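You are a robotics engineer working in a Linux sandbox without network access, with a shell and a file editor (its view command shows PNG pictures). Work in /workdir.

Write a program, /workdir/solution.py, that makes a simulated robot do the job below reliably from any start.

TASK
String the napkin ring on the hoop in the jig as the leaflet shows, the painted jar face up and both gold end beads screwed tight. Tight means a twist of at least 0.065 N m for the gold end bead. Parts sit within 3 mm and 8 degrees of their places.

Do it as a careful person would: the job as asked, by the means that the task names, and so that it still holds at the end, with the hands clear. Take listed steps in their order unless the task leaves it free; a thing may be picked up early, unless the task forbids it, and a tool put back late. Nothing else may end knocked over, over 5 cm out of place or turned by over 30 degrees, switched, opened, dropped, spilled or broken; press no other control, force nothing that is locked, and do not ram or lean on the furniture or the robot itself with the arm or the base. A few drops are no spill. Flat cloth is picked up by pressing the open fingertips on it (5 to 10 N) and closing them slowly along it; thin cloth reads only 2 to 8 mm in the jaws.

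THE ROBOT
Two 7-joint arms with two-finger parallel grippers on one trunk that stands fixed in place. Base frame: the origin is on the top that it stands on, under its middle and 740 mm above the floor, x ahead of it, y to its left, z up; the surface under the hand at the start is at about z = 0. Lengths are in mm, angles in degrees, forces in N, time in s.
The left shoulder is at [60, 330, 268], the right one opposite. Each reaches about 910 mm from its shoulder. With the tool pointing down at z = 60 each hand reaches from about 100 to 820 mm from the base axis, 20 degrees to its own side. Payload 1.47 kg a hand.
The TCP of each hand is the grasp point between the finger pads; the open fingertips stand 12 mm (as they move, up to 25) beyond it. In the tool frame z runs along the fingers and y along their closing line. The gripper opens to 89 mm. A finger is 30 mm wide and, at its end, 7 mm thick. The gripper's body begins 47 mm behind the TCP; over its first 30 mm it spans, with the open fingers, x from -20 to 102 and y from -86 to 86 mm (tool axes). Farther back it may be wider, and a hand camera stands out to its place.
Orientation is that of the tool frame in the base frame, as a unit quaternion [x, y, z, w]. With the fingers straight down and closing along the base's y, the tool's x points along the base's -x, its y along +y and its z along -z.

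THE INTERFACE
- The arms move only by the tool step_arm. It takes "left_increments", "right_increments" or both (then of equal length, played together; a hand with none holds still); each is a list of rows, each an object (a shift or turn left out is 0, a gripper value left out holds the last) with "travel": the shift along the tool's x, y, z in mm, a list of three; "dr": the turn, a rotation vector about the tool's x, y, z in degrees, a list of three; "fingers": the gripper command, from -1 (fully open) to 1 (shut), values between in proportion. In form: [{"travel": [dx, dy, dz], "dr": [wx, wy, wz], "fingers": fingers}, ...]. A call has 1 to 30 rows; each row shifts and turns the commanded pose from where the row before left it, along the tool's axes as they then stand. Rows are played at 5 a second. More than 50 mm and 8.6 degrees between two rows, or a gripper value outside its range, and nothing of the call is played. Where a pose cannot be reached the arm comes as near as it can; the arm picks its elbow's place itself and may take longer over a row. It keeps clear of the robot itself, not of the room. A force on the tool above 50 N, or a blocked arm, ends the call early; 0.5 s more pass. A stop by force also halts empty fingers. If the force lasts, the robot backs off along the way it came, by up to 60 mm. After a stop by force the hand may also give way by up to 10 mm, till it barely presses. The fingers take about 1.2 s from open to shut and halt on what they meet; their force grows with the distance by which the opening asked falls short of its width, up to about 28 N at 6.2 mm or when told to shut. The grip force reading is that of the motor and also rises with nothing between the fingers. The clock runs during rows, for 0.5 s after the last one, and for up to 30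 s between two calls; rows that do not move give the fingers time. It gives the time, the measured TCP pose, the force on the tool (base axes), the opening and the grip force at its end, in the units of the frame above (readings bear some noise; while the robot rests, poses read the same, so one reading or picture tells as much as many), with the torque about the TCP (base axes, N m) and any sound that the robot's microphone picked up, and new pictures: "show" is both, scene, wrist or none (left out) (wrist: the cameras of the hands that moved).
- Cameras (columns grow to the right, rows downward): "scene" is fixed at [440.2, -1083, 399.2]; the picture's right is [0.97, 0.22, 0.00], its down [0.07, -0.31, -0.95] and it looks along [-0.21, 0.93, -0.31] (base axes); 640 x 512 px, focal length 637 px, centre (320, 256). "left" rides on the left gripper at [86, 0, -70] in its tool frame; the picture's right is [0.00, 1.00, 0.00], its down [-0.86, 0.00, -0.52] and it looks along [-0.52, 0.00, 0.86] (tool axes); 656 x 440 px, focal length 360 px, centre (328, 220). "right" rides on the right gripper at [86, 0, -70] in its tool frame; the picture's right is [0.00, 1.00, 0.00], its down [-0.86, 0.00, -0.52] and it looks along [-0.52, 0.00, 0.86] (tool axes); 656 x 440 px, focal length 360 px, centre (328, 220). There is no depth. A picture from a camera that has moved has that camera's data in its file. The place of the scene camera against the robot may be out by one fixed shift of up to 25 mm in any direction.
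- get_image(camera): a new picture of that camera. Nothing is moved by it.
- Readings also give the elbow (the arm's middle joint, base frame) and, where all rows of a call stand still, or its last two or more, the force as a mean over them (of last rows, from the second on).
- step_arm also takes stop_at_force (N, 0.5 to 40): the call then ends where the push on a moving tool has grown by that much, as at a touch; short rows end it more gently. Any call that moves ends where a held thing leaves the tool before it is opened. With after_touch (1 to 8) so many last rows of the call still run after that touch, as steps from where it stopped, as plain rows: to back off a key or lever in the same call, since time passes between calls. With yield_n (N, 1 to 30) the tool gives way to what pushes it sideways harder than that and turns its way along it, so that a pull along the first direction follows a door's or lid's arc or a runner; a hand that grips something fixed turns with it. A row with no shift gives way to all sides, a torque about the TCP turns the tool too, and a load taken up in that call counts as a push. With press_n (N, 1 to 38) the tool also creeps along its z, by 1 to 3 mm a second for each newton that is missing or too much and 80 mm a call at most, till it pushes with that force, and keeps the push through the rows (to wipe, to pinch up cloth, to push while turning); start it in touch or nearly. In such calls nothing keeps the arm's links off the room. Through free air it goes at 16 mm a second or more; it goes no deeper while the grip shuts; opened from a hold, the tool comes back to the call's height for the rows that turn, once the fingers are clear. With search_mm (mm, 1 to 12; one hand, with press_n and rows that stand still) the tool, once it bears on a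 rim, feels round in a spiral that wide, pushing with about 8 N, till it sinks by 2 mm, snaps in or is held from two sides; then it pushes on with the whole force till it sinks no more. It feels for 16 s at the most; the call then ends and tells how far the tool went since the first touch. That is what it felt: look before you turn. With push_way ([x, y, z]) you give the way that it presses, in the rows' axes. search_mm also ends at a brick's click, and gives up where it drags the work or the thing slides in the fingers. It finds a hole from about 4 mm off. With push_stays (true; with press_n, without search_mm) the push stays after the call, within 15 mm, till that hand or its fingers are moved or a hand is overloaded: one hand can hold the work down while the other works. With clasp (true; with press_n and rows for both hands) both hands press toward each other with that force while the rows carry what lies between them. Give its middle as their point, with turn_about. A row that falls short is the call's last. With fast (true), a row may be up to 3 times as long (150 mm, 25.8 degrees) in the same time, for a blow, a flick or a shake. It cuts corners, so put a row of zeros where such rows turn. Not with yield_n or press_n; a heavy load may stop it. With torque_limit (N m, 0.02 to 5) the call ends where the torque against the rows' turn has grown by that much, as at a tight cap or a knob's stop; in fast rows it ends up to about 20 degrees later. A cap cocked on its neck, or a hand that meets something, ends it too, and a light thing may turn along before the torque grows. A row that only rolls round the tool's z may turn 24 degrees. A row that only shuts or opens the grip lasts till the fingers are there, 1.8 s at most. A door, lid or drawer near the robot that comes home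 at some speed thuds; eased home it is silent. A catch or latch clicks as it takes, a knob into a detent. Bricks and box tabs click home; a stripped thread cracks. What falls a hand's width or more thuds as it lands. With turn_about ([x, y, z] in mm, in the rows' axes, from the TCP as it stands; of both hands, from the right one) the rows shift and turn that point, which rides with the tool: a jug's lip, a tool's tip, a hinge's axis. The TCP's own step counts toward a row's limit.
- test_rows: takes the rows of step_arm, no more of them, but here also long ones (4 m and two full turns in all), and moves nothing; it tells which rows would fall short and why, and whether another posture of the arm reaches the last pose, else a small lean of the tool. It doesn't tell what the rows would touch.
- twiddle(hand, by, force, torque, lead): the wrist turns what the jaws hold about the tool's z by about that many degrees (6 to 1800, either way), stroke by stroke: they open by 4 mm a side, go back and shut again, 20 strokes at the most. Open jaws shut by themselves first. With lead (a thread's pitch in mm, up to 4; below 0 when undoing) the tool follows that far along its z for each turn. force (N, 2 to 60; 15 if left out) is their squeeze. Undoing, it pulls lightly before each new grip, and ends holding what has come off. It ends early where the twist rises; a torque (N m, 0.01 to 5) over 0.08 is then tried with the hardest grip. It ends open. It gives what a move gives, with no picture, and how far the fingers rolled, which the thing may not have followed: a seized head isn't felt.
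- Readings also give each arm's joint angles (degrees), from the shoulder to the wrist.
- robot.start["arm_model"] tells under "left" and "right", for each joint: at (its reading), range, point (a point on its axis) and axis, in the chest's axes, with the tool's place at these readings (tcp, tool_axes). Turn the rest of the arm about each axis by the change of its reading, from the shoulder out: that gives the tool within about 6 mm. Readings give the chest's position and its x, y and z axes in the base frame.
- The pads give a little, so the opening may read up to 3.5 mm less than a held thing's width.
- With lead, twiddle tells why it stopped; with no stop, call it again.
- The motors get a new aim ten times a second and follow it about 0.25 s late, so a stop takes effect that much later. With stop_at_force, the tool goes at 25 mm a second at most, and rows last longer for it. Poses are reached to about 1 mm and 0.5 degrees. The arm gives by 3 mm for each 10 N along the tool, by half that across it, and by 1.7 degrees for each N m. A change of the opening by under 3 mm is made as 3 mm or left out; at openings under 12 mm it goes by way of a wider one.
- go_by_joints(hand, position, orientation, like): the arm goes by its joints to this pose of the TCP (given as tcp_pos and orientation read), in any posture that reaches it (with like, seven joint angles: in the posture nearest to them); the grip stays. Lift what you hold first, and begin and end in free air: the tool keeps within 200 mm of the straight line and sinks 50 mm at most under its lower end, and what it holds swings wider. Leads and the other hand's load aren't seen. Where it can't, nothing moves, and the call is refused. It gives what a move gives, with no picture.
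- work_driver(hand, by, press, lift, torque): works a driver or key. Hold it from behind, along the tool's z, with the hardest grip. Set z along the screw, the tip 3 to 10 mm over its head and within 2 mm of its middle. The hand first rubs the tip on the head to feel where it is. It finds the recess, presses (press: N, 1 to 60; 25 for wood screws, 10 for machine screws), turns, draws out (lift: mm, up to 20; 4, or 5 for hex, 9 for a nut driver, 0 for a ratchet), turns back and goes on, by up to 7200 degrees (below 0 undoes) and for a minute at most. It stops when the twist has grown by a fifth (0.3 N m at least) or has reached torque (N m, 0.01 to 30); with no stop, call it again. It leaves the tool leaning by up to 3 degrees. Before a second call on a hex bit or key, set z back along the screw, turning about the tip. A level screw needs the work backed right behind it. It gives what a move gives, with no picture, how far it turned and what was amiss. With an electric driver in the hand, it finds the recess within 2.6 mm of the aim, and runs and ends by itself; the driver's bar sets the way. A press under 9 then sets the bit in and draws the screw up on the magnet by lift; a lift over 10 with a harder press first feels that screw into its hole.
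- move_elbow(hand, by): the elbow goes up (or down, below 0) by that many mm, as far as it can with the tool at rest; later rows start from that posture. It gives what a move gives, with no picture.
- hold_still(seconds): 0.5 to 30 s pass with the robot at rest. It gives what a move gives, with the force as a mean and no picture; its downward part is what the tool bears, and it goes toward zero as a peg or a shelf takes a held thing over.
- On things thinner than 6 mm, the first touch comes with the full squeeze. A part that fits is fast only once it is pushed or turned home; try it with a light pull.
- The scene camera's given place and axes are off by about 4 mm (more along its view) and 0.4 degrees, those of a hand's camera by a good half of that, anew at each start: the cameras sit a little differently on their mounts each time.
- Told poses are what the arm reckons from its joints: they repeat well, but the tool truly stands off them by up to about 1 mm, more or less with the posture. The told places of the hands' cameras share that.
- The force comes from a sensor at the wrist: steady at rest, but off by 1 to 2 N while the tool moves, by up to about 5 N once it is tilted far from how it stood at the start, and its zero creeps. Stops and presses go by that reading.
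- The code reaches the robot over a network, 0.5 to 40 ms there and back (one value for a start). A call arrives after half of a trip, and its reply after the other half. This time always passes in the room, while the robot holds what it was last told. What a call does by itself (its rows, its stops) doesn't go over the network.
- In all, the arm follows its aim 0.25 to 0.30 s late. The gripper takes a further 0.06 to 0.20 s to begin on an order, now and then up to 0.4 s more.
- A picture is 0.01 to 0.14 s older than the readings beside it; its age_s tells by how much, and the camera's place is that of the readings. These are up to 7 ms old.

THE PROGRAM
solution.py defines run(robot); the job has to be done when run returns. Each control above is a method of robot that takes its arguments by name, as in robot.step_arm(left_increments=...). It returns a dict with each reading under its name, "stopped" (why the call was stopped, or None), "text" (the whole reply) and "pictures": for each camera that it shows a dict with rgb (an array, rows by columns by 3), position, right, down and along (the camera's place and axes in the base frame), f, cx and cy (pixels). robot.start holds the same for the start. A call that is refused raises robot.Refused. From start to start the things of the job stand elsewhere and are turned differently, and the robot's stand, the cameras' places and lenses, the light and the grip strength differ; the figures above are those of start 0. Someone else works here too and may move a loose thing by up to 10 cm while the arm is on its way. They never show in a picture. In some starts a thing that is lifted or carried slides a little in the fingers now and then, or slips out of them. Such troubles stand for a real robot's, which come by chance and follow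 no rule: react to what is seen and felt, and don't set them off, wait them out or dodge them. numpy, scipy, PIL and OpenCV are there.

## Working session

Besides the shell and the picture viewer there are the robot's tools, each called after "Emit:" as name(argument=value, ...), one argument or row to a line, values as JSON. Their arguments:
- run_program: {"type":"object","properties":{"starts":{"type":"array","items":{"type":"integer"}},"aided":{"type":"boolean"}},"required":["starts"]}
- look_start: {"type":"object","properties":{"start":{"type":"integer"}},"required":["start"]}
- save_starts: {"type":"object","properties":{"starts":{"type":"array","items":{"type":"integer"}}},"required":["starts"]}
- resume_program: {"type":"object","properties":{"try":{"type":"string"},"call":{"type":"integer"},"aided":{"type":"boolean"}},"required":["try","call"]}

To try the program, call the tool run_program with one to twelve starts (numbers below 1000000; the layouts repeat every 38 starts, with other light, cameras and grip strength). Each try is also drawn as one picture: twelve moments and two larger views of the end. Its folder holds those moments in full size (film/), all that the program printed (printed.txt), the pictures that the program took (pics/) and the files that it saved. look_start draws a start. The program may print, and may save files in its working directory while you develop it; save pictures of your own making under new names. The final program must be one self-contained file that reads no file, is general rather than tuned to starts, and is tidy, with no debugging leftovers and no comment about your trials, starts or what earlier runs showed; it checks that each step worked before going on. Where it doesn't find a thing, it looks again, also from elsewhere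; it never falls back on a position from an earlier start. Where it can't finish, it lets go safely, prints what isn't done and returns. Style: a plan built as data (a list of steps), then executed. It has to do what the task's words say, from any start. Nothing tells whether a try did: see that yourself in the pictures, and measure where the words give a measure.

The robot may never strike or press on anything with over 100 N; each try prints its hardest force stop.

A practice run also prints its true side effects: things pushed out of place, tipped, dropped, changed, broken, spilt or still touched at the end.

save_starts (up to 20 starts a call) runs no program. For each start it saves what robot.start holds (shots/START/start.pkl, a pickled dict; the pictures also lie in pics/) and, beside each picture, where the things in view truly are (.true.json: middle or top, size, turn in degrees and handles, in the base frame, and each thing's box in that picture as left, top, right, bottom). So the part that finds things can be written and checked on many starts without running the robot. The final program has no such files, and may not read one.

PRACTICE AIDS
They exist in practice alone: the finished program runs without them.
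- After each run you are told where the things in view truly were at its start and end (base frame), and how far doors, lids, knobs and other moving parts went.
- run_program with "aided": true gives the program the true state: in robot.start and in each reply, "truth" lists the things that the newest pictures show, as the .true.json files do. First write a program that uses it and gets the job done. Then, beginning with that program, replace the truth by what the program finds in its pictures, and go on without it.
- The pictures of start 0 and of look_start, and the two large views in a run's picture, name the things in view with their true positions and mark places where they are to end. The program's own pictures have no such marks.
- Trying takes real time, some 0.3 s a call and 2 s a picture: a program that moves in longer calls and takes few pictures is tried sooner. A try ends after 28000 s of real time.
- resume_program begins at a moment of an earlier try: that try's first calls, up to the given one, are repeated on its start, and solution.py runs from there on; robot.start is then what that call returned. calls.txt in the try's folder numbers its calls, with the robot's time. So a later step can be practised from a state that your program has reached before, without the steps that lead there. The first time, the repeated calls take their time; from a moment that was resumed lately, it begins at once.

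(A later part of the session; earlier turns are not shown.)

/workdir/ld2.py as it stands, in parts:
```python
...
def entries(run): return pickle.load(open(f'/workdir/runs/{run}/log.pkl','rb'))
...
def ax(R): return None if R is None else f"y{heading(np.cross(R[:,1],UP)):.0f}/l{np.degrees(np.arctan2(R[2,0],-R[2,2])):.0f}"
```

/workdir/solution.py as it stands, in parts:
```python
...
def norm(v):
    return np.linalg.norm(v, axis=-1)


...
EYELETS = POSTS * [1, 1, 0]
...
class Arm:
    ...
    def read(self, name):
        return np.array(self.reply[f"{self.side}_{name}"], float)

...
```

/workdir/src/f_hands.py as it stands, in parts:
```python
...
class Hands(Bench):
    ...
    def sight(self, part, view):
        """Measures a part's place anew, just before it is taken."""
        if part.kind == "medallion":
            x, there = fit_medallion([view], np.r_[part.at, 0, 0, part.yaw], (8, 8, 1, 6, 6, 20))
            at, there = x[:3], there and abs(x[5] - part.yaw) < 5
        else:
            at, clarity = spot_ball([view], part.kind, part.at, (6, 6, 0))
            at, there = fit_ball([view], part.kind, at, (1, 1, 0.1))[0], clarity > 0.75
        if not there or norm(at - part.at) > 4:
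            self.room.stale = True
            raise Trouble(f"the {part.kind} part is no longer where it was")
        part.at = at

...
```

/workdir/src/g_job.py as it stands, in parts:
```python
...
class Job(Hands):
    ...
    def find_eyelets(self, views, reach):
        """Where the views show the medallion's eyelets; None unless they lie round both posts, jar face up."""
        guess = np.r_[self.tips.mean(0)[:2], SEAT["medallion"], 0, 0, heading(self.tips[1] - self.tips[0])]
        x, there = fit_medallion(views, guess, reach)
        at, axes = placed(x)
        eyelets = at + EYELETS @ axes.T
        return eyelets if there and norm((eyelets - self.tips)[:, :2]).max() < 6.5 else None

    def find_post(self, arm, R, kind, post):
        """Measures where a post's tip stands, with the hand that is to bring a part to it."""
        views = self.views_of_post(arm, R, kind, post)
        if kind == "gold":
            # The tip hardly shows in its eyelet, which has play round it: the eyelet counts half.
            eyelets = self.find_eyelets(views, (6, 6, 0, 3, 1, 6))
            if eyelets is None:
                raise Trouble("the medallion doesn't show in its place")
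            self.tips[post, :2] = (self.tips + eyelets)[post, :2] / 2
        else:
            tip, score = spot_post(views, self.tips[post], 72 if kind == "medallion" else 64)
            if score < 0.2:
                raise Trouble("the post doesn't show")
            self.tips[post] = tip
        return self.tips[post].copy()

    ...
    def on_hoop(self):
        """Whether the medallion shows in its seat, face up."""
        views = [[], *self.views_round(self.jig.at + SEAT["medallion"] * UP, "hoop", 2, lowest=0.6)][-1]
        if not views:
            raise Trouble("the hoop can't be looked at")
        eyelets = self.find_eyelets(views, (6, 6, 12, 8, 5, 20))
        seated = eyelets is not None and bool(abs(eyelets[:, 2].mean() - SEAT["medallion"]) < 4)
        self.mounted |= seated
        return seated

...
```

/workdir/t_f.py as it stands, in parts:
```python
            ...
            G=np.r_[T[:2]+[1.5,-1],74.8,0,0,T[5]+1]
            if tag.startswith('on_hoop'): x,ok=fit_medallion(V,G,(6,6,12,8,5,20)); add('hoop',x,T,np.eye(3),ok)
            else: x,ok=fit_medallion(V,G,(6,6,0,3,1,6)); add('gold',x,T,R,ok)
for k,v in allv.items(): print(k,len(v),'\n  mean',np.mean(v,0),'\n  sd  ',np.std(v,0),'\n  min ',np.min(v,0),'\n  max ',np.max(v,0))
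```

```bash
cd /workdir && python3 - <<'E'
def sub(p,a,b):
    s=open(p).read(); assert a in s,(p,a); open(p,'w').write(s.replace(a,b))
p='src/f_hands.py'
sub(p,'''        """Measures a part's place anew, just before it is taken."""''','''        """Measures a part's place anew with the hand that is to take it: the arms' reckonings differ a little."""''')
sub(p,"part.at, (6, 6, 0))","part.at, (8, 8, 0))")
sub(p,"norm(at - part.at) > 4:","norm(at - part.at) > 6:")
p='src/g_job.py'
sub(p,'''        """Where the views show the medallion's eyelets; None unless they lie round both posts, jar face up."""''','''        """Where the views show the medallion's eyelets; None unless it lies in line with the posts, jar face up."""''')
sub(p,'''        eyelets = at + EYELETS @ axes.T
        return eyelets if there and norm((eyelets - self.tips)[:, :2]).max() < 6.5 else None
''','''        return at + EYELETS @ axes.T if there and abs(x[5] - guess[5]) < 5 else None
''')
sub(p,'''            # The tip hardly shows in its eyelet, which has play round it: the eyelet counts half.
            eyelets = self.find_eyelets(views, (6, 6, 0, 3, 1, 6))
''','''            # The tip hardly shows in its eyelet, which has play round it: within that play, its last place counts too.
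            eyelets = self.find_eyelets(views, (8, 8, 0, 3, 1, 10))
''')
sub(p,"(self.tips + eyelets)[post, :2] / 2","(eyelets + np.clip((self.tips - eyelets) / 2, -0.6, 0.6))[post, :2]")
sub(p,"(6, 6, 12, 8, 5, 20))","(8, 8, 12, 8, 5, 20))")
E
sed -i 's/(6,6,12,8,5,20)/(8,8,12,8,5,20)/; s/(6,6,0,3,1,6)/(8,8,0,3,1,10)/' t_f.py; python3 t_f.py | grep -A4 -E '^(hoop 55|gold 69)'; grep -n "fit_medallion\|fit_top" dry.py src/z_dev.py; ./mk.sh; awk 'length>120' solution.py; python3 -m pyflakes solution.py; ./mk.sh z_dev.py
```

```text
hoop 55 
  mean [-0.18 -0.23  0.48  2.47  0.21 -0.13  1.  ] 
  sd   [0.63 0.63 0.7  2.86 2.16 0.55 0.  ] 
  min  [-2.96 -1.27 -1.14 -3.77 -5.52 -1.2   1.  ] 
  max  [1.01 1.55 1.94 8.99 5.31 1.64 1.  ]
gold 69 
  mean [-0.26  0.06  0.5  -0.48  0.11  0.01  1.  ] 
  sd   [0.55 0.6  0.59 0.79 0.71 0.53 0.  ] 
  min  [-1.66 -1.34  0.35 -2.62 -1.04 -2.64  1.  ] 
  max  [0.78 1.35 4.39 1.62 1.05 0.93 1.  ]
dry.py:64:def fit_medallion(v,g,s,c): return (np.r_[MED[0],0,0,MED[1]] if s[2]==4 else np.array(g)),1
src/z_dev.py:53:trace(G,'fit_medallion',extra=lambda r,*a:near_truth(r[0][:3]))
python3.13: No module named pyflakes
```

Emit:
run_program(
  starts=[380,401,382,63],
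  aided=true,
)

```text
start 380: the program ran to its end; ended at 925 s after 541 calls; force stops 0; side effects: none; picture: runs/041_start380/film.png
truly, at the start (base frame, mm): white bead middle [50.0, -98.0, 8.0], turned 110.0 degrees; blue bead middle [209.0, -228.0, 8.0], turned -172.0 degrees; blue bead middle [186.0, 23.0, 8.0], turned 86.0 degrees; white bead middle [434.0, -195.0, 8.0], turned 56.0 degrees; jar medallion middle [436.0, -409.0, 22.0], turned -65.0 degrees; gold end bead middle [383.0, -301.0, 6.0], turned -138.0 degrees; gold end bead middle [496.0, -490.0, 7.0], turned -141.0 degrees; napkin ring leaflet middle [578.0, -86.0, 133.0], turned -53.0 degrees; medallion board middle [412.0, -420.0, 10.0], turned -65.0 degrees; brass hoop middle [308.0, -209.0, 46.0], turned -45.0 degrees; pink bead middle [192.0, -49.0, 22.0], turned -45.0 degrees; pink bead middle [190.0, -121.0, 22.0], turned -45.0 degrees; bead board middle [173.0, -67.0, 12.0], turned -45.0 degrees
truly, at the end (base frame, mm): white bead middle [283.0, -184.0, 63.0], turned -110.0 degrees; blue bead middle [283.0, -184.0, 46.0], turned 57.0 degrees; blue bead middle [333.0, -233.0, 46.0], turned 21.0 degrees; white bead middle [333.0, -233.0, 63.0], turned -164.0 degrees; jar medallion middle [307.0, -208.0, 73.0], turned -45.0 degrees; gold end bead middle [283.0, -184.0, 81.0], turned -116.0 degrees; gold end bead middle [332.0, -233.0, 81.0], turned 135.0 degrees
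The napkin ring is strung and both end beads are tight.

start 401: the program ran to its end; ended at 954 s after 550 calls; force stops 0; side effects: none; picture: runs/041_start401/film.png
truly, at the start (base frame, mm): white bead middle [312.0, -94.0, 8.0], turned 104.0 degrees; blue bead middle [218.0, -272.0, 8.0], turned -130.0 degrees; white bead middle [433.0, -21.0, 8.0], turned 139.0 degrees; jar medallion middle [593.0, -82.0, 22.0], turned 14.0 degrees; gold end bead middle [471.0, -182.0, 6.0], turned 13.0 degrees; gold end bead middle [681.0, -135.0, 6.0], turned -106.0 degrees; napkin ring leaflet middle [346.0, 162.0, 133.0], turned 4.0 degrees; brass hoop middle [415.0, -80.0, 46.0], turned 0.0 degrees; medallion board middle [599.0, -108.0, 10.0], turned 14.0 degrees; pink bead middle [274.0, -255.0, 22.0], turned -25.0 degrees; pink bead middle [250.0, -187.0, 22.0], turned -25.0 degrees; bead board middle [239.0, -210.0, 12.0], turned -25.0 degrees
truly, at the end (base frame, mm): blue bead middle [450.0, -80.0, 46.0], turned -151.0 degrees; white bead middle [451.0, -80.0, 63.0], turned 109.0 degrees; jar medallion middle [415.0, -81.0, 73.0], turned -1.0 degrees; gold end bead middle [450.0, -80.0, 81.0], turned 141.0 degrees; gold end bead middle [380.0, -80.0, 81.0], turned -100.0 degrees
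The napkin ring is strung and both end beads are tight.

start 382: the program ran to its end; ended at 1106 s after 666 calls; force stops 0; side effects: none; picture: runs/041_start382/film.png
truly, at the start (base frame, mm): white bead middle [270.0, -167.0, 22.0], turned 1.0 degrees; blue bead middle [320.0, -166.0, 22.0], turned 1.0 degrees; blue bead middle [206.0, 12.0, 8.0], turned -143.0 degrees; white bead middle [625.0, 52.0, 8.0], turned 2.0 degrees; jar medallion middle [551.0, -150.0, 22.0], turned 13.0 degrees; gold end bead middle [525.0, 13.0, 6.0], turned -110.0 degrees; gold end bead middle [530.0, -244.0, 14.0], turned 129.0 degrees; brass hoop middle [465.0, -80.0, 46.0], turned 0.0 degrees; napkin ring leaflet middle [560.0, 211.0, 133.0], turned 10.0 degrees; pink bead middle [319.0, -114.0, 22.0], turned 1.0 degrees; pink bead middle [370.0, -165.0, 22.0], turned 1.0 degrees; bead board middle [320.0, -140.0, 12.0], turned 1.0 degrees; medallion board middle [558.0, -176.0, 10.0], turned 13.0 degrees
truly, at the end (base frame, mm): white bead middle [500.0, -79.0, 63.0], turned 97.0 degrees; blue bead middle [501.0, -79.0, 46.0], turned 97.0 degrees; blue bead middle [430.0, -79.0, 46.0], turned 17.0 degrees; white bead middle [430.0, -80.0, 63.0], turned 169.0 degrees; jar medallion middle [465.0, -81.0, 73.0], turned 0.0 degrees; gold end bead middle [430.0, -80.0, 81.0], turned -2.0 degrees; gold end bead middle [500.0, -80.0, 81.0], turned 140.0 degrees
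thread a white bead on the second post: the white part has slipped in the fingers
thread a white bead on the second post: the white part has slipped in the fingers
The napkin ring is strung and both end beads are tight.

start 63: the program ran to its end; ended at 1420 s after 936 calls; force stops 0; side effects: none; picture: runs/041_start63/film.png
truly, at the start (base frame, mm): white bead middle [125.0, -204.0, 8.0], turned -45.0 degrees; blue bead middle [147.0, -250.0, 8.0], turned -114.0 degrees; blue bead middle [124.0, -46.0, 8.0], turned -66.0 degrees; white bead middle [223.0, -199.0, 8.0], turned 134.0 degrees; jar medallion middle [339.0, -398.0, 22.0], turned -52.0 degrees; gold end bead middle [204.0, -309.0, 6.0], turned 48.0 degrees; gold end bead middle [440.0, -482.0, 6.0], turned 19.0 degrees; napkin ring leaflet middle [490.0, -162.0, 133.0], turned -34.0 degrees; medallion board middle [318.0, -414.0, 10.0], turned -52.0 degrees; brass hoop middle [237.0, -279.0, 46.0], turned -45.0 degrees
truly, at the end (base frame, mm): white bead middle [143.0, -280.0, 8.0], turned 45.0 degrees; blue bead middle [213.0, -255.0, 46.0], turned -153.0 degrees; blue bead middle [262.0, -305.0, 46.0], turned 92.0 degrees; white bead middle [262.0, -305.0, 63.0], turned 48.0 degrees; jar medallion middle [339.0, -398.0, 22.0], turned -52.0 degrees; gold end bead middle [440.0, -482.0, 6.0], turned 19.0 degrees
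thread a white bead on the second post: no white part is to be seen
thread a white bead on the second post: no hand can get at the white part
thread a white bead on the second post: no hand can get at the white part
thread a white bead on the second post: no hand can get at the white part
thread a white bead on the second post: no hand can get at the white part
thread a white bead on the second post: no hand can get at the white part
thread a white bead on the second post: no hand can get at the white part
thread a white bead on the second post: no hand can get at the white part
thread a white bead on the second post: no hand can get at the white part
thread a white bead on the second post: no hand can get at the white part
thread a white bead on the second post: no hand can get at the white part
thread a white bead on the second post: no hand can get at the white part
Not done: thread a white bead on the second post; lay the medallion over both posts; set a gold end bead on the first post; screw the first gold end bead tight; set a gold end bead on the second post; screw the second gold end bead tight; look the ring over and draw the hands clear.
```

```bash
cd /workdir
grep -n -E "> (thread|survey|take|put_down)|< (survey|inspect|set_out|take)|!!|##" runs/041_start63/dev.txt | cut -c1-330 | sed -n 1,75p
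```

```text
2:   14 #10  > survey 
3:   61 #53  < survey  -> None medallion[ 339. -399.   24.] yaw 128.0 | blue[130. -46.  22.] | blue[ 154. -242.   22.] | blue[ 144. -254.    7.] | blue[ 200. -290.   22.] | blue[ 220. -314.    7.] | white[ 222. -200.    7.] | white[ 126. -204.    7.] | white[ 268. -440.   22.] | white[ 240. -398.   22.] | white[ 388. -430.   22.
25:  135 #90   < inspect  -> True gold[ 439.8 -482.5    5.4] tilt 0 az -180 TRUE gold end  [440, -482, 6] y19 t0
46:  192 #131   < inspect  -> True gold[ 204.2 -308.9    5.4] tilt 0 az -180 TRUE gold end  [204, -309, 6] y48 t0
47:  192 #131   > take  Hold(gold[ 204.2 -308.9    5.4] tilt 0 az -180 left y-135/l-12 at[11.5  0.  21.8] then -12.0 RESTAGE)
51:  231 #149   < take  -> None p[ 207.4 -306.    86. ] F[-0.3  0.3 -0.5] Mz0.030 w14.0  at[10.53 -0.   22.3 ]
52:  231 #149   > put_down 
74:  324 #199   < inspect  -> True gold[225.1  77.6   5.4] tilt 0 az -180 yaw 180.0 TRUE gold end  [225, 78, 6] y-177 t0
75:  324 #199  < set_out  -> (Hold(gold[ 439.8 -482.5    5.4] tilt 0 az -180 right y-180/l0 at[ 0.   0.  21.7] then 0.0 direct) Hold(gold[225.1  77.6   5.4] tilt 0 az -180 yaw 180.0 left y-180/l0 at[ 0.   0.  21.7] then 0.0 direct)) 
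76:  324 #199  > thread  blue 0
81:  337 #207        ## REFUSED right [ 59. -27.  25. 172.  64.  30.  89.] -> [ 57. -28.  28. 176.  74.  20.  96.] [131. -54.  73.] w 88.8 it found no way there; nothing moved
82:  337 #207        ## NOWAY there is no clear way for the arm right [ 59. -27.  25. 172.  64.  30.  89.] -> [ 57. -28.  28. 176.  74.  20.  96.] [131. -54.  73.] y100/l-24
88:  348 #212    < inspect  -> True blue[123.7 -46.    8. ] tilt 0 az -180 TRUE blue bead [124, -46, 8] y-66 t0
89:  348 #212   < set_out  -> (Hold(blue[123.7 -46.    8. ] tilt 0 az -180 left y-180/l0 at[ 0.   0.  19.1] then 0.0 direct)) 
90:  348 #212   > take  Hold(blue[123.7 -46.    8. ] tilt 0 az -180 left y-180/l0 at[ 0.   0.  19.1] then 0.0 direct)
94:  385 #233   < take  -> None p[124.4 -45.4  84.8] F[-0.2  0.2 -0.1] Mz0.000 w16.0  at[-0.36  0.   19.11]
103:  416 #250  > threaded  blue 0
106:  419 #254  > thread  blue 1
116:  432 #263    < inspect  -> True blue[ 146.6 -250.9    8. ] tilt 0 az -180 TRUE blue bead [147, -250, 8] y-114 t0
117:  432 #263    > take  Hold(blue[ 146.6 -250.9    8. ] tilt 0 az -180 left y90/l50 at[-10.5   0.   20.8] then 50.0 RESTAGE)
121:  453 #273    < take  -> None p[ 147.  -211.6   73.5] F[-0.1  0.3 -0.9] Mz0.050 w16.4  at[-10.85   0.    20.36]
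122:  453 #273    > put_down 
132:  492 #294    < inspect  -> True blue[355.  168.6   8. ] tilt 0 az -180 yaw -150.0 TRUE blue bead [355, 168, 8] y-174 t0
133:  492 #294   < set_out  -> (Hold(blue[355.  168.6   8. ] tilt 0 az -180 yaw -150.0 left y-180/l0 at[ 0.   0.  19.1] then 0.0 direct)) 
134:  492 #294   > take  Hold(blue[355.  168.6   8. ] tilt 0 az -180 yaw -150.0 left y-180/l0 at[ 0.   0.  19.1] then 0.0 direct)
138:  506 #301   < take  -> None p[354.5 168.5  85.6] F[-0.5  0.4 -0.3] Mz0.000 w17.2  at[-0.2  0.  19.4]
147:  536 #318  > threaded  blue 1
150:  538 #322  > thread  white 0
160:  551 #331    < inspect  -> True white[ 222.4 -199.     8. ] tilt 0 az -180 TRUE white bea [223, -199, 8] y134 t0
161:  551 #331   < set_out  -> (Hold(white[ 222.4 -199.     8. ] tilt 0 az -180 left y-105/l0 at[ 0.   0.  19.1] then 0.0 direct)) 
162:  551 #331   > take  Hold(white[ 222.4 -199.     8. ] tilt 0 az -180 left y-105/l0 at[ 0.   0.  19.1] then 0.0 direct)
166:  572 #341   < take  -> None p[ 222.7 -198.6   85.4] F[-0.4  0.  -0.2] Mz0.000 w16.8  at[-0.3  -0.   18.89]
175:  594 #355  > threaded  white 0
178:  597 #359  > thread  white 1
183:  604 #365    < inspect  -> False white[ 126. -204.    7.] TRUE pink bead [64, -206, 22] y-52 t0
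184:  604 #365    !! set_out no white part is to be seen
185:  604 #365   !! thread no white part is to be seen
186:  604 #365  > thread  white 1
188:  604 #365    > survey 
189:  654 #408    < survey  -> None medallion[ 339. -399.   24.] yaw 128.0 | white[ 144. -280.   15.] | white[ 240. -398.   22.] | white[ 250. -416.   22.] | white[ 328. -330.   22.] | white[ -20. -120.   22.] | pink[  72. -136.   15.] | pink[  64. -206.   22.] | pink[  52. -216.    7.] | pink[  60. -146.    7.] | gold[ 440. -48
198:  678 #418    < inspect  -> True white[ 143.5 -278.9    8.4] tilt 58 az -96 TRUE white bea [143, -280, 8] y45 t114
199:  678 #418    !! set_out no hand can get at the white part
200:  678 #418   !! thread no hand can get at the white part
201:  678 #418  > thread  white 1
203:  678 #418    > survey 
204:  721 #457    < survey  -> None medallion[ 339. -399.   24.] yaw 128.0 | white[ 144. -280.   15.] | white[ 300. -482.   22.] | white[ 836. -186.   22.] | white[106. 420.  22.] | white[ 240. -400.   22.] | pink[  70. -136.   15.] | pink[  64. -206.   22.] | pink[  52. -216.    7.] | gold[ 440. -484.    7.] | gold[226.  76.   
213:  745 #467    < inspect  -> True white[ 142.8 -279.3    8.4] tilt 70 az -97 TRUE white bea [143, -280, 8] y45 t114
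214:  745 #467    !! set_out no hand can get at the white part
215:  745 #467   !! thread no hand can get at the white part
216:  745 #467  > thread  white 1
218:  745 #467    > survey 
219:  793 #508    < survey  -> None medallion[ 339. -399.   24.] yaw 128.0 | blue[ 28. -62.  22.] | white[ 144. -280.   15.] | white[ 242. -400.   22.] | white[ 838. -184.   22.] | white[  18. -170.   22.] | white[ -18. -118.   22.] | pink[  54. -210.    7.] | pink[  74. -134.   22.] | pink[  68. -202.   22.] | pink[  62. -144. 
228:  817 #517    < inspect  -> True white[ 143.7 -278.8    8.4] tilt 68 az 84 TRUE white bea [143, -280, 8] y45 t114
229:  817 #517    !! set_out no hand can get at the white part
230:  817 #517   !! thread no hand can get at the white part
231:  817 #517  > thread  white 1
233:  817 #517    > survey 
234:  866 #558    < survey  -> None medallion[ 339. -399.   24.] yaw 128.0 | blue[ -12. -290.   22.] | blue[66. 16. 15.] | white[ 144. -280.   15.] | white[ 274. -452.   22.] | white[ 240. -398.   22.] | white[ 262. -440.   22.] | white[ 328. -328.   22.] | pink[  72. -136.   15.] | pink[  64. -206.   22.] | pink[  52. -216.    
243:  893 #568    < inspect  -> True white[ 143.1 -279.8    8.4] tilt 73 az -92 TRUE white bea [143, -280, 8] y45 t114
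244:  893 #568    !! set_out no hand can get at the white part
245:  893 #568   !! thread no hand can get at the white part
246:  893 #568  > thread  white 1
248:  893 #568    > survey 
249:  942 #609    < survey  -> None medallion[ 339. -399.   24.] yaw 128.0 | blue[  54. -232.   22.] | blue[ 286. -284.   15.] | blue[ 28. -62.  15.] | white[ 140. -282.    7.] | white[ 150. -270.   22.] | white[ 848. -194.   22.] | white[ 860. -206.   22.] | white[ 240. -398.   22.] | pink[  70. -136.   15.] | pink[  64. -206. 
258:  965 #619    < inspect  -> True white[ 143.6 -280.2    8.4] tilt 62 az 93 TRUE white bea [143, -280, 8] y45 t114
259:  965 #619    !! set_out no hand can get at the white part
260:  965 #619   !! thread no hand can get at the white part
261:  965 #619  > thread  white 1
263:  965 #619    > survey 
264: 1009 #659    < survey  -> None medallion[ 339. -399.   24.] yaw 128.0 | blue[ 282. -282.   15.] | white[ 144. -280.   15.] | white[ 244. -410.   22.] | white[ 326. -328.   22.] | white[ -20. -118.   22.] | white[ 278. -370.   22.] | pink[  74. -136.   22.] | pink[  64. -206.   22.] | pink[  52. -216.    7.] | pink[  58. -13
273: 1038 #669    < inspect  -> True white[ 143.3 -279.5    8.4] tilt 58 az -96 TRUE white bea [143, -280, 8] y45 t114
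274: 1038 #669    !! set_out no hand can get at the white part
275: 1038 #669   !! thread no hand can get at the white part
276: 1038 #669  > thread  white 1
278: 1038 #669    > survey 
```

View /workdir/runs/041_start63/film.png

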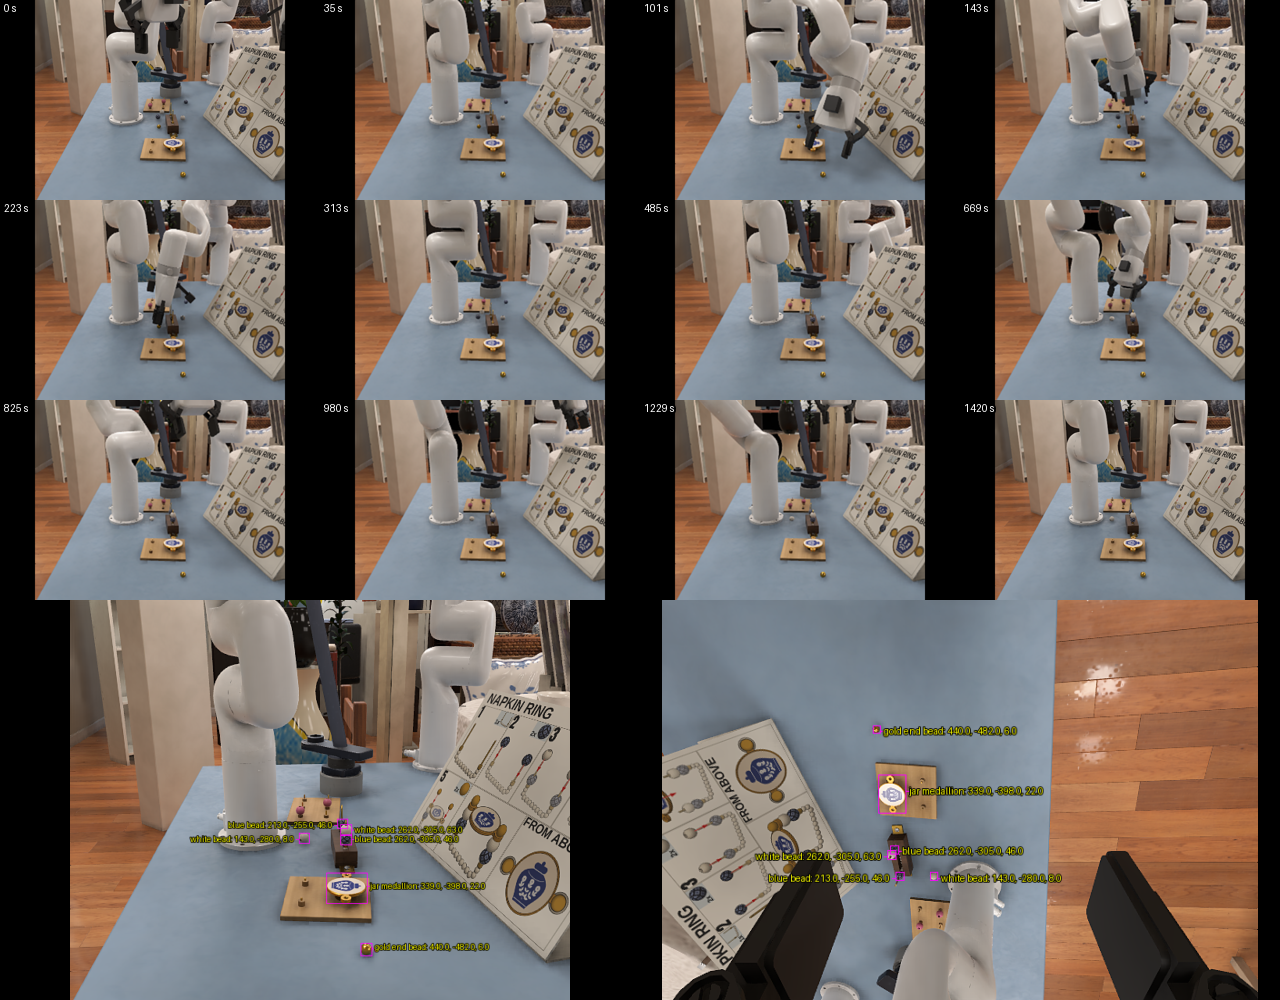

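```bash
cd /workdir && cat > t_i.py <<'E'
exec(open('ld2.py').read())
E=entries('041_start63'); last=None
for i,e in enumerate(E[:70]):
    w=[(t['centre'],t['tilt']) for t in e['truth'] or [] if t['name']=='white bead' and t['centre'][0]<200]
    if w: print(i,round(e['t']),e['tag'][:40],e['side'],e['pose'][0].round(),ax(e['pose'][1]),w)
E
python3 t_i.py | tail -32; sed -n 106,122p runs/041_start63/dev.txt | cut -c1-200; sed -n 260,276p runs/041_start63/calls.txt
```

```text
38 348 inspect  blue[130. -46.  22.] right [149. -46.  70.] y0/l6 [([125.0, -204.0, 8.0], 0)]
39 376 take  Hold(blue[123.7 -46.    8. ] tilt  left [124. -46.  85.] y180/l0 [([125.0, -204.0, 8.0], 0)]
40 394 find_post  left y-20/l0 blue 0 left [ 289. -232.  139.] y-20/l-0 [([125.0, -204.0, 8.0], 0)]
41 395 find_post  left y-20/l0 blue 0 left [ 267. -290.  139.] y-20/l-0 [([125.0, -204.0, 8.0], 0)]
42 396 thread  blue 0 left [ 261. -304.  139.] y-20/l-0 [([125.0, -204.0, 8.0], 0)]
43 418 threaded  blue 0 left [ 289. -228.  139.] y-20/l-0 [([125.0, -204.0, 8.0], 0)]
44 419 threaded  blue 0 left [ 267. -287.  139.] y-20/l-0 [([125.0, -204.0, 8.0], 0)]
45 427 inspect  blue[ 154. -242.   22.] left [ 148. -208.   60.] y100/l26 [([125.0, -204.0, 8.0], 0)]
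46 432 inspect  blue[ 154. -242.   22.] left [ 187. -185.   88.] y-120/l-37 [([125.0, -204.0, 8.0], 0)]
47 443 take  Hold(blue[ 146.6 -250.9    8. ] ti left [ 146. -211.   73.] y90/l50 [([125.0, -204.0, 8.0], 0)]
48 486 inspect  blue[354. 168.   8.] yaw -150.0 left [348. 163.  59.] y40/l-24 [([125.0, -204.0, 8.0], 0)]
49 492 inspect  blue[354. 168.   8.] yaw -150.0 left [358. 175.  59.] y-120/l-24 [([125.0, -204.0, 8.0], 0)]
50 496 take  Hold(blue[355.  168.6   8. ] tilt  left [356. 168.  85.] y180/l0 [([125.0, -204.0, 8.0], 0)]
51 513 find_post  left y-160/l0 blue 1 left [ 185. -182.  140.] y-160/l-0 [([125.0, -204.0, 8.0], 0)]
52 514 find_post  left y-160/l0 blue 1 left [ 206. -240.  139.] y-160/l-0 [([125.0, -204.0, 8.0], 0)]
53 515 thread  blue 1 left [ 212. -254.  139.] y-160/l-0 [([125.0, -204.0, 8.0], 0)]
54 537 threaded  blue 1 left [ 184. -179.  139.] y-160/l-0 [([125.0, -204.0, 8.0], 0)]
55 538 threaded  blue 1 left [ 206. -238.  139.] y-160/l-0 [([125.0, -204.0, 8.0], 0)]
56 544 inspect  white[ 222. -200.    7.] left [ 221. -205.   58.] y-100/l-9 [([125.0, -204.0, 8.0], 0)]
57 551 inspect  white[ 222. -200.    7.] left [ 226. -197.   58.] y40/l-9 [([125.0, -204.0, 8.0], 0)]
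58 562 take  Hold(white[ 222.4 -199.     8. ] t left [ 222. -199.   85.] y-105/l0 [([125.0, -204.0, 8.0], 0)]
59 576 find_post  left y160/l0 white 0 left [ 289. -229.  139.] y160/l-0 [([125.0, -204.0, 8.0], 0)]
60 577 find_post  left y160/l0 white 0 left [ 268. -287.  139.] y160/l0 [([125.0, -204.0, 8.0], 0)]
61 578 thread  white 0 left [ 263. -304.  139.] y160/l-0 [([125.0, -204.0, 8.0], 0)]
62 595 threaded  white 0 left [ 290. -229.  139.] y160/l-0 [([125.0, -204.0, 8.0], 0)]
63 597 threaded  white 0 left [ 269. -287.  139.] y160/l-0 [([125.0, -204.0, 8.0], 0)]
64 604 inspect  white[ 126. -204.    7.] left [ 117. -188.   55.] y120/l6 [([143.0, -286.0, 9.0], 152)]
65 615 survey  left [325. 444. 336.] y-150/l25 [([143.0, -280.0, 8.0], 114)]
66 617 survey  left [488. 313. 331.] y-170/l31 [([143.0, -280.0, 8.0], 114)]
67 620 survey  left [648. 146. 331.] y170/l31 [([143.0, -280.0, 8.0], 114)]
68 623 survey  left [388.  89. 336.] y180/l25 [([143.0, -280.0, 8.0], 114)]
69 624 survey  left [217. 135. 351.] y-160/l10 [([143.0, -280.0, 8.0], 114)]
  419 #254  > thread  blue 1
  419 #254   > set_out  blue (1)
  419 #254    > inspect  blue[ 154. -242.   22.]
  427 #259     = spot_ball (v45) blue [ 154. -242.   15.] (15 15 11) -> ([ 145.8 -249.1   17.1] 1.06) 
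  427 #259     = spot_ball (v45) blue [ 145.8 -249.1   17.1] (6 6 4) -> ([ 147.1 -251.8   13.7] 1.12) 
  432 #263     = spot_ball (v45 v46) blue [ 154. -242.   15.] (15 15 11) -> ([ 147.7 -249.     8.7] 1.16) 
  432 #263     = spot_ball (v45 v46) blue [ 147.7 -249.     8.7] (6 6 4) -> ([ 146.7 -250.7    8.2] 1.45) 
  432 #263     = fit_ball (v45 v46) blue [ 146.7 -250.7    8.2] (1 1 1) -> ([ 146.46 -250.92    7.82] 0.60) 
  432 #263     = find_hole  -> ([0.04 0.   1.  ] 2.23) tilt 2
  432 #263     = fit_ball (v45 v46) blue [ 146.46 -250.92    8.  ] (1 1 0.02) -> ([ 146.57 -250.94    8.  ] 0.65) 
  432 #263    < inspect  -> True blue[ 146.6 -250.9    8. ] tilt 0 az -180 TRUE blue bead [147, -250, 8] y-114 t0
  432 #263    > take  Hold(blue[ 146.6 -250.9    8. ] tilt 0 az -180 left y90/l50 at[-10.5   0.   20.8] then 50.0 RESTAGE)
  443 #269     = spot_ball (v47) blue [ 146.57 -250.94    8.  ] (8 8 0) -> ([ 146.57 -250.94    8.  ] 1.57) 
  443 #269     = fit_ball (v47) blue [ 146.57 -250.94    8.  ] (1 1 0.10) -> ([ 146.92 -251.32    8.  ] 0.50) 
  449 #271     = feel left [ 146.92 -242.1    29.44] -> False p[ 147.  -242.6   29.3] F[ 0.1  0.8 -0.3] Mz0.040 w30.0 
  453 #273    < take  -> None p[ 147.  -211.6   73.5] F[-0.1  0.3 -0.9] Mz0.050 w16.4  at[-10.85   0.    20.36]
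  453 #273    > put_down 
260 429.2 s go_by_joints
261 430.7 s go_by_joints
262 432.0 s go_by_joints
263 432.0 s get_image
264 436.1 s step_arm
265 439.1 s go_by_joints
266 440.5 s go_by_joints
267 441.8 s go_by_joints
268 443.1 s go_by_joints
269 443.2 s get_image
270 445.7 s step_arm
271 448.6 s step_arm
272 450.2 s step_arm
273 452.6 s step_arm
274 455.9 s go_by_joints
275 457.5 s go_by_joints
276 459.0 s go_by_joints
```

```bash
cd /workdir && ls && cat mk.sh && wc -l src/*
```

```text
crop.py
dry.py
dv.py
grip.py
kin0.py
ld.py
ld2.py
ld3.py
lg.py
lib0.py
mast.py
mk.sh
mont.py
pics
runs
shots
sm.sh
solution.py
src
start0
t_a.py
t_b.py
t_ball.py
t_c.py
t_cal.py
t_cal2.py
t_col.py
t_cov.py
t_d.py
t_dim.py
t_e.py
t_f.py
t_find.py
t_g.py
t_h.py
t_hole.py
t_i.py
t_j.py
t_k.py
t_l.py
t_leaf.py
t_m.py
t_med.py
t_moves.py
t_n.py
t_o.py
t_old.py
t_old2.py
t_ortho.py
t_p.py
t_plan.py
t_q.py
t_r.py
t_s.py
t_same.py
t_stat.py
t_u.py
t_v.py
t_w.py
t_x.py
t_y.py
t_z.py
tab.py
v
#!/bin/bash
cd /workdir/src; cat a_head.py b_geom.py c1_view.py c2_find.py c3_close.py d_arm.py e_bench.py f_hands.py g_job.py "$@" > ../solution.py
    15 src/a_head.py
   245 src/b_geom.py
   161 src/c1_view.py
   173 src/c2_find.py
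   161 src/c3_close.py
     3 src/c_stub.py
   310 src/d_arm.py
   236 src/e_bench.py
   241 src/f_hands.py
   245 src/g_job.py
    64 src/k_test.py
    15 src/x1.py
    20 src/x10.py
    19 src/x2.py
    11 src/x3.py
    24 src/x4.py
     9 src/x5.py
    17 src/x6.py
    10 src/x7.py
    17 src/x8.py
    22 src/x9.py
    60 src/x_lib.py
     1 src/x_pk.py
   107 src/z_dev.py
    21 src/z_survey.py
  2207 total
```

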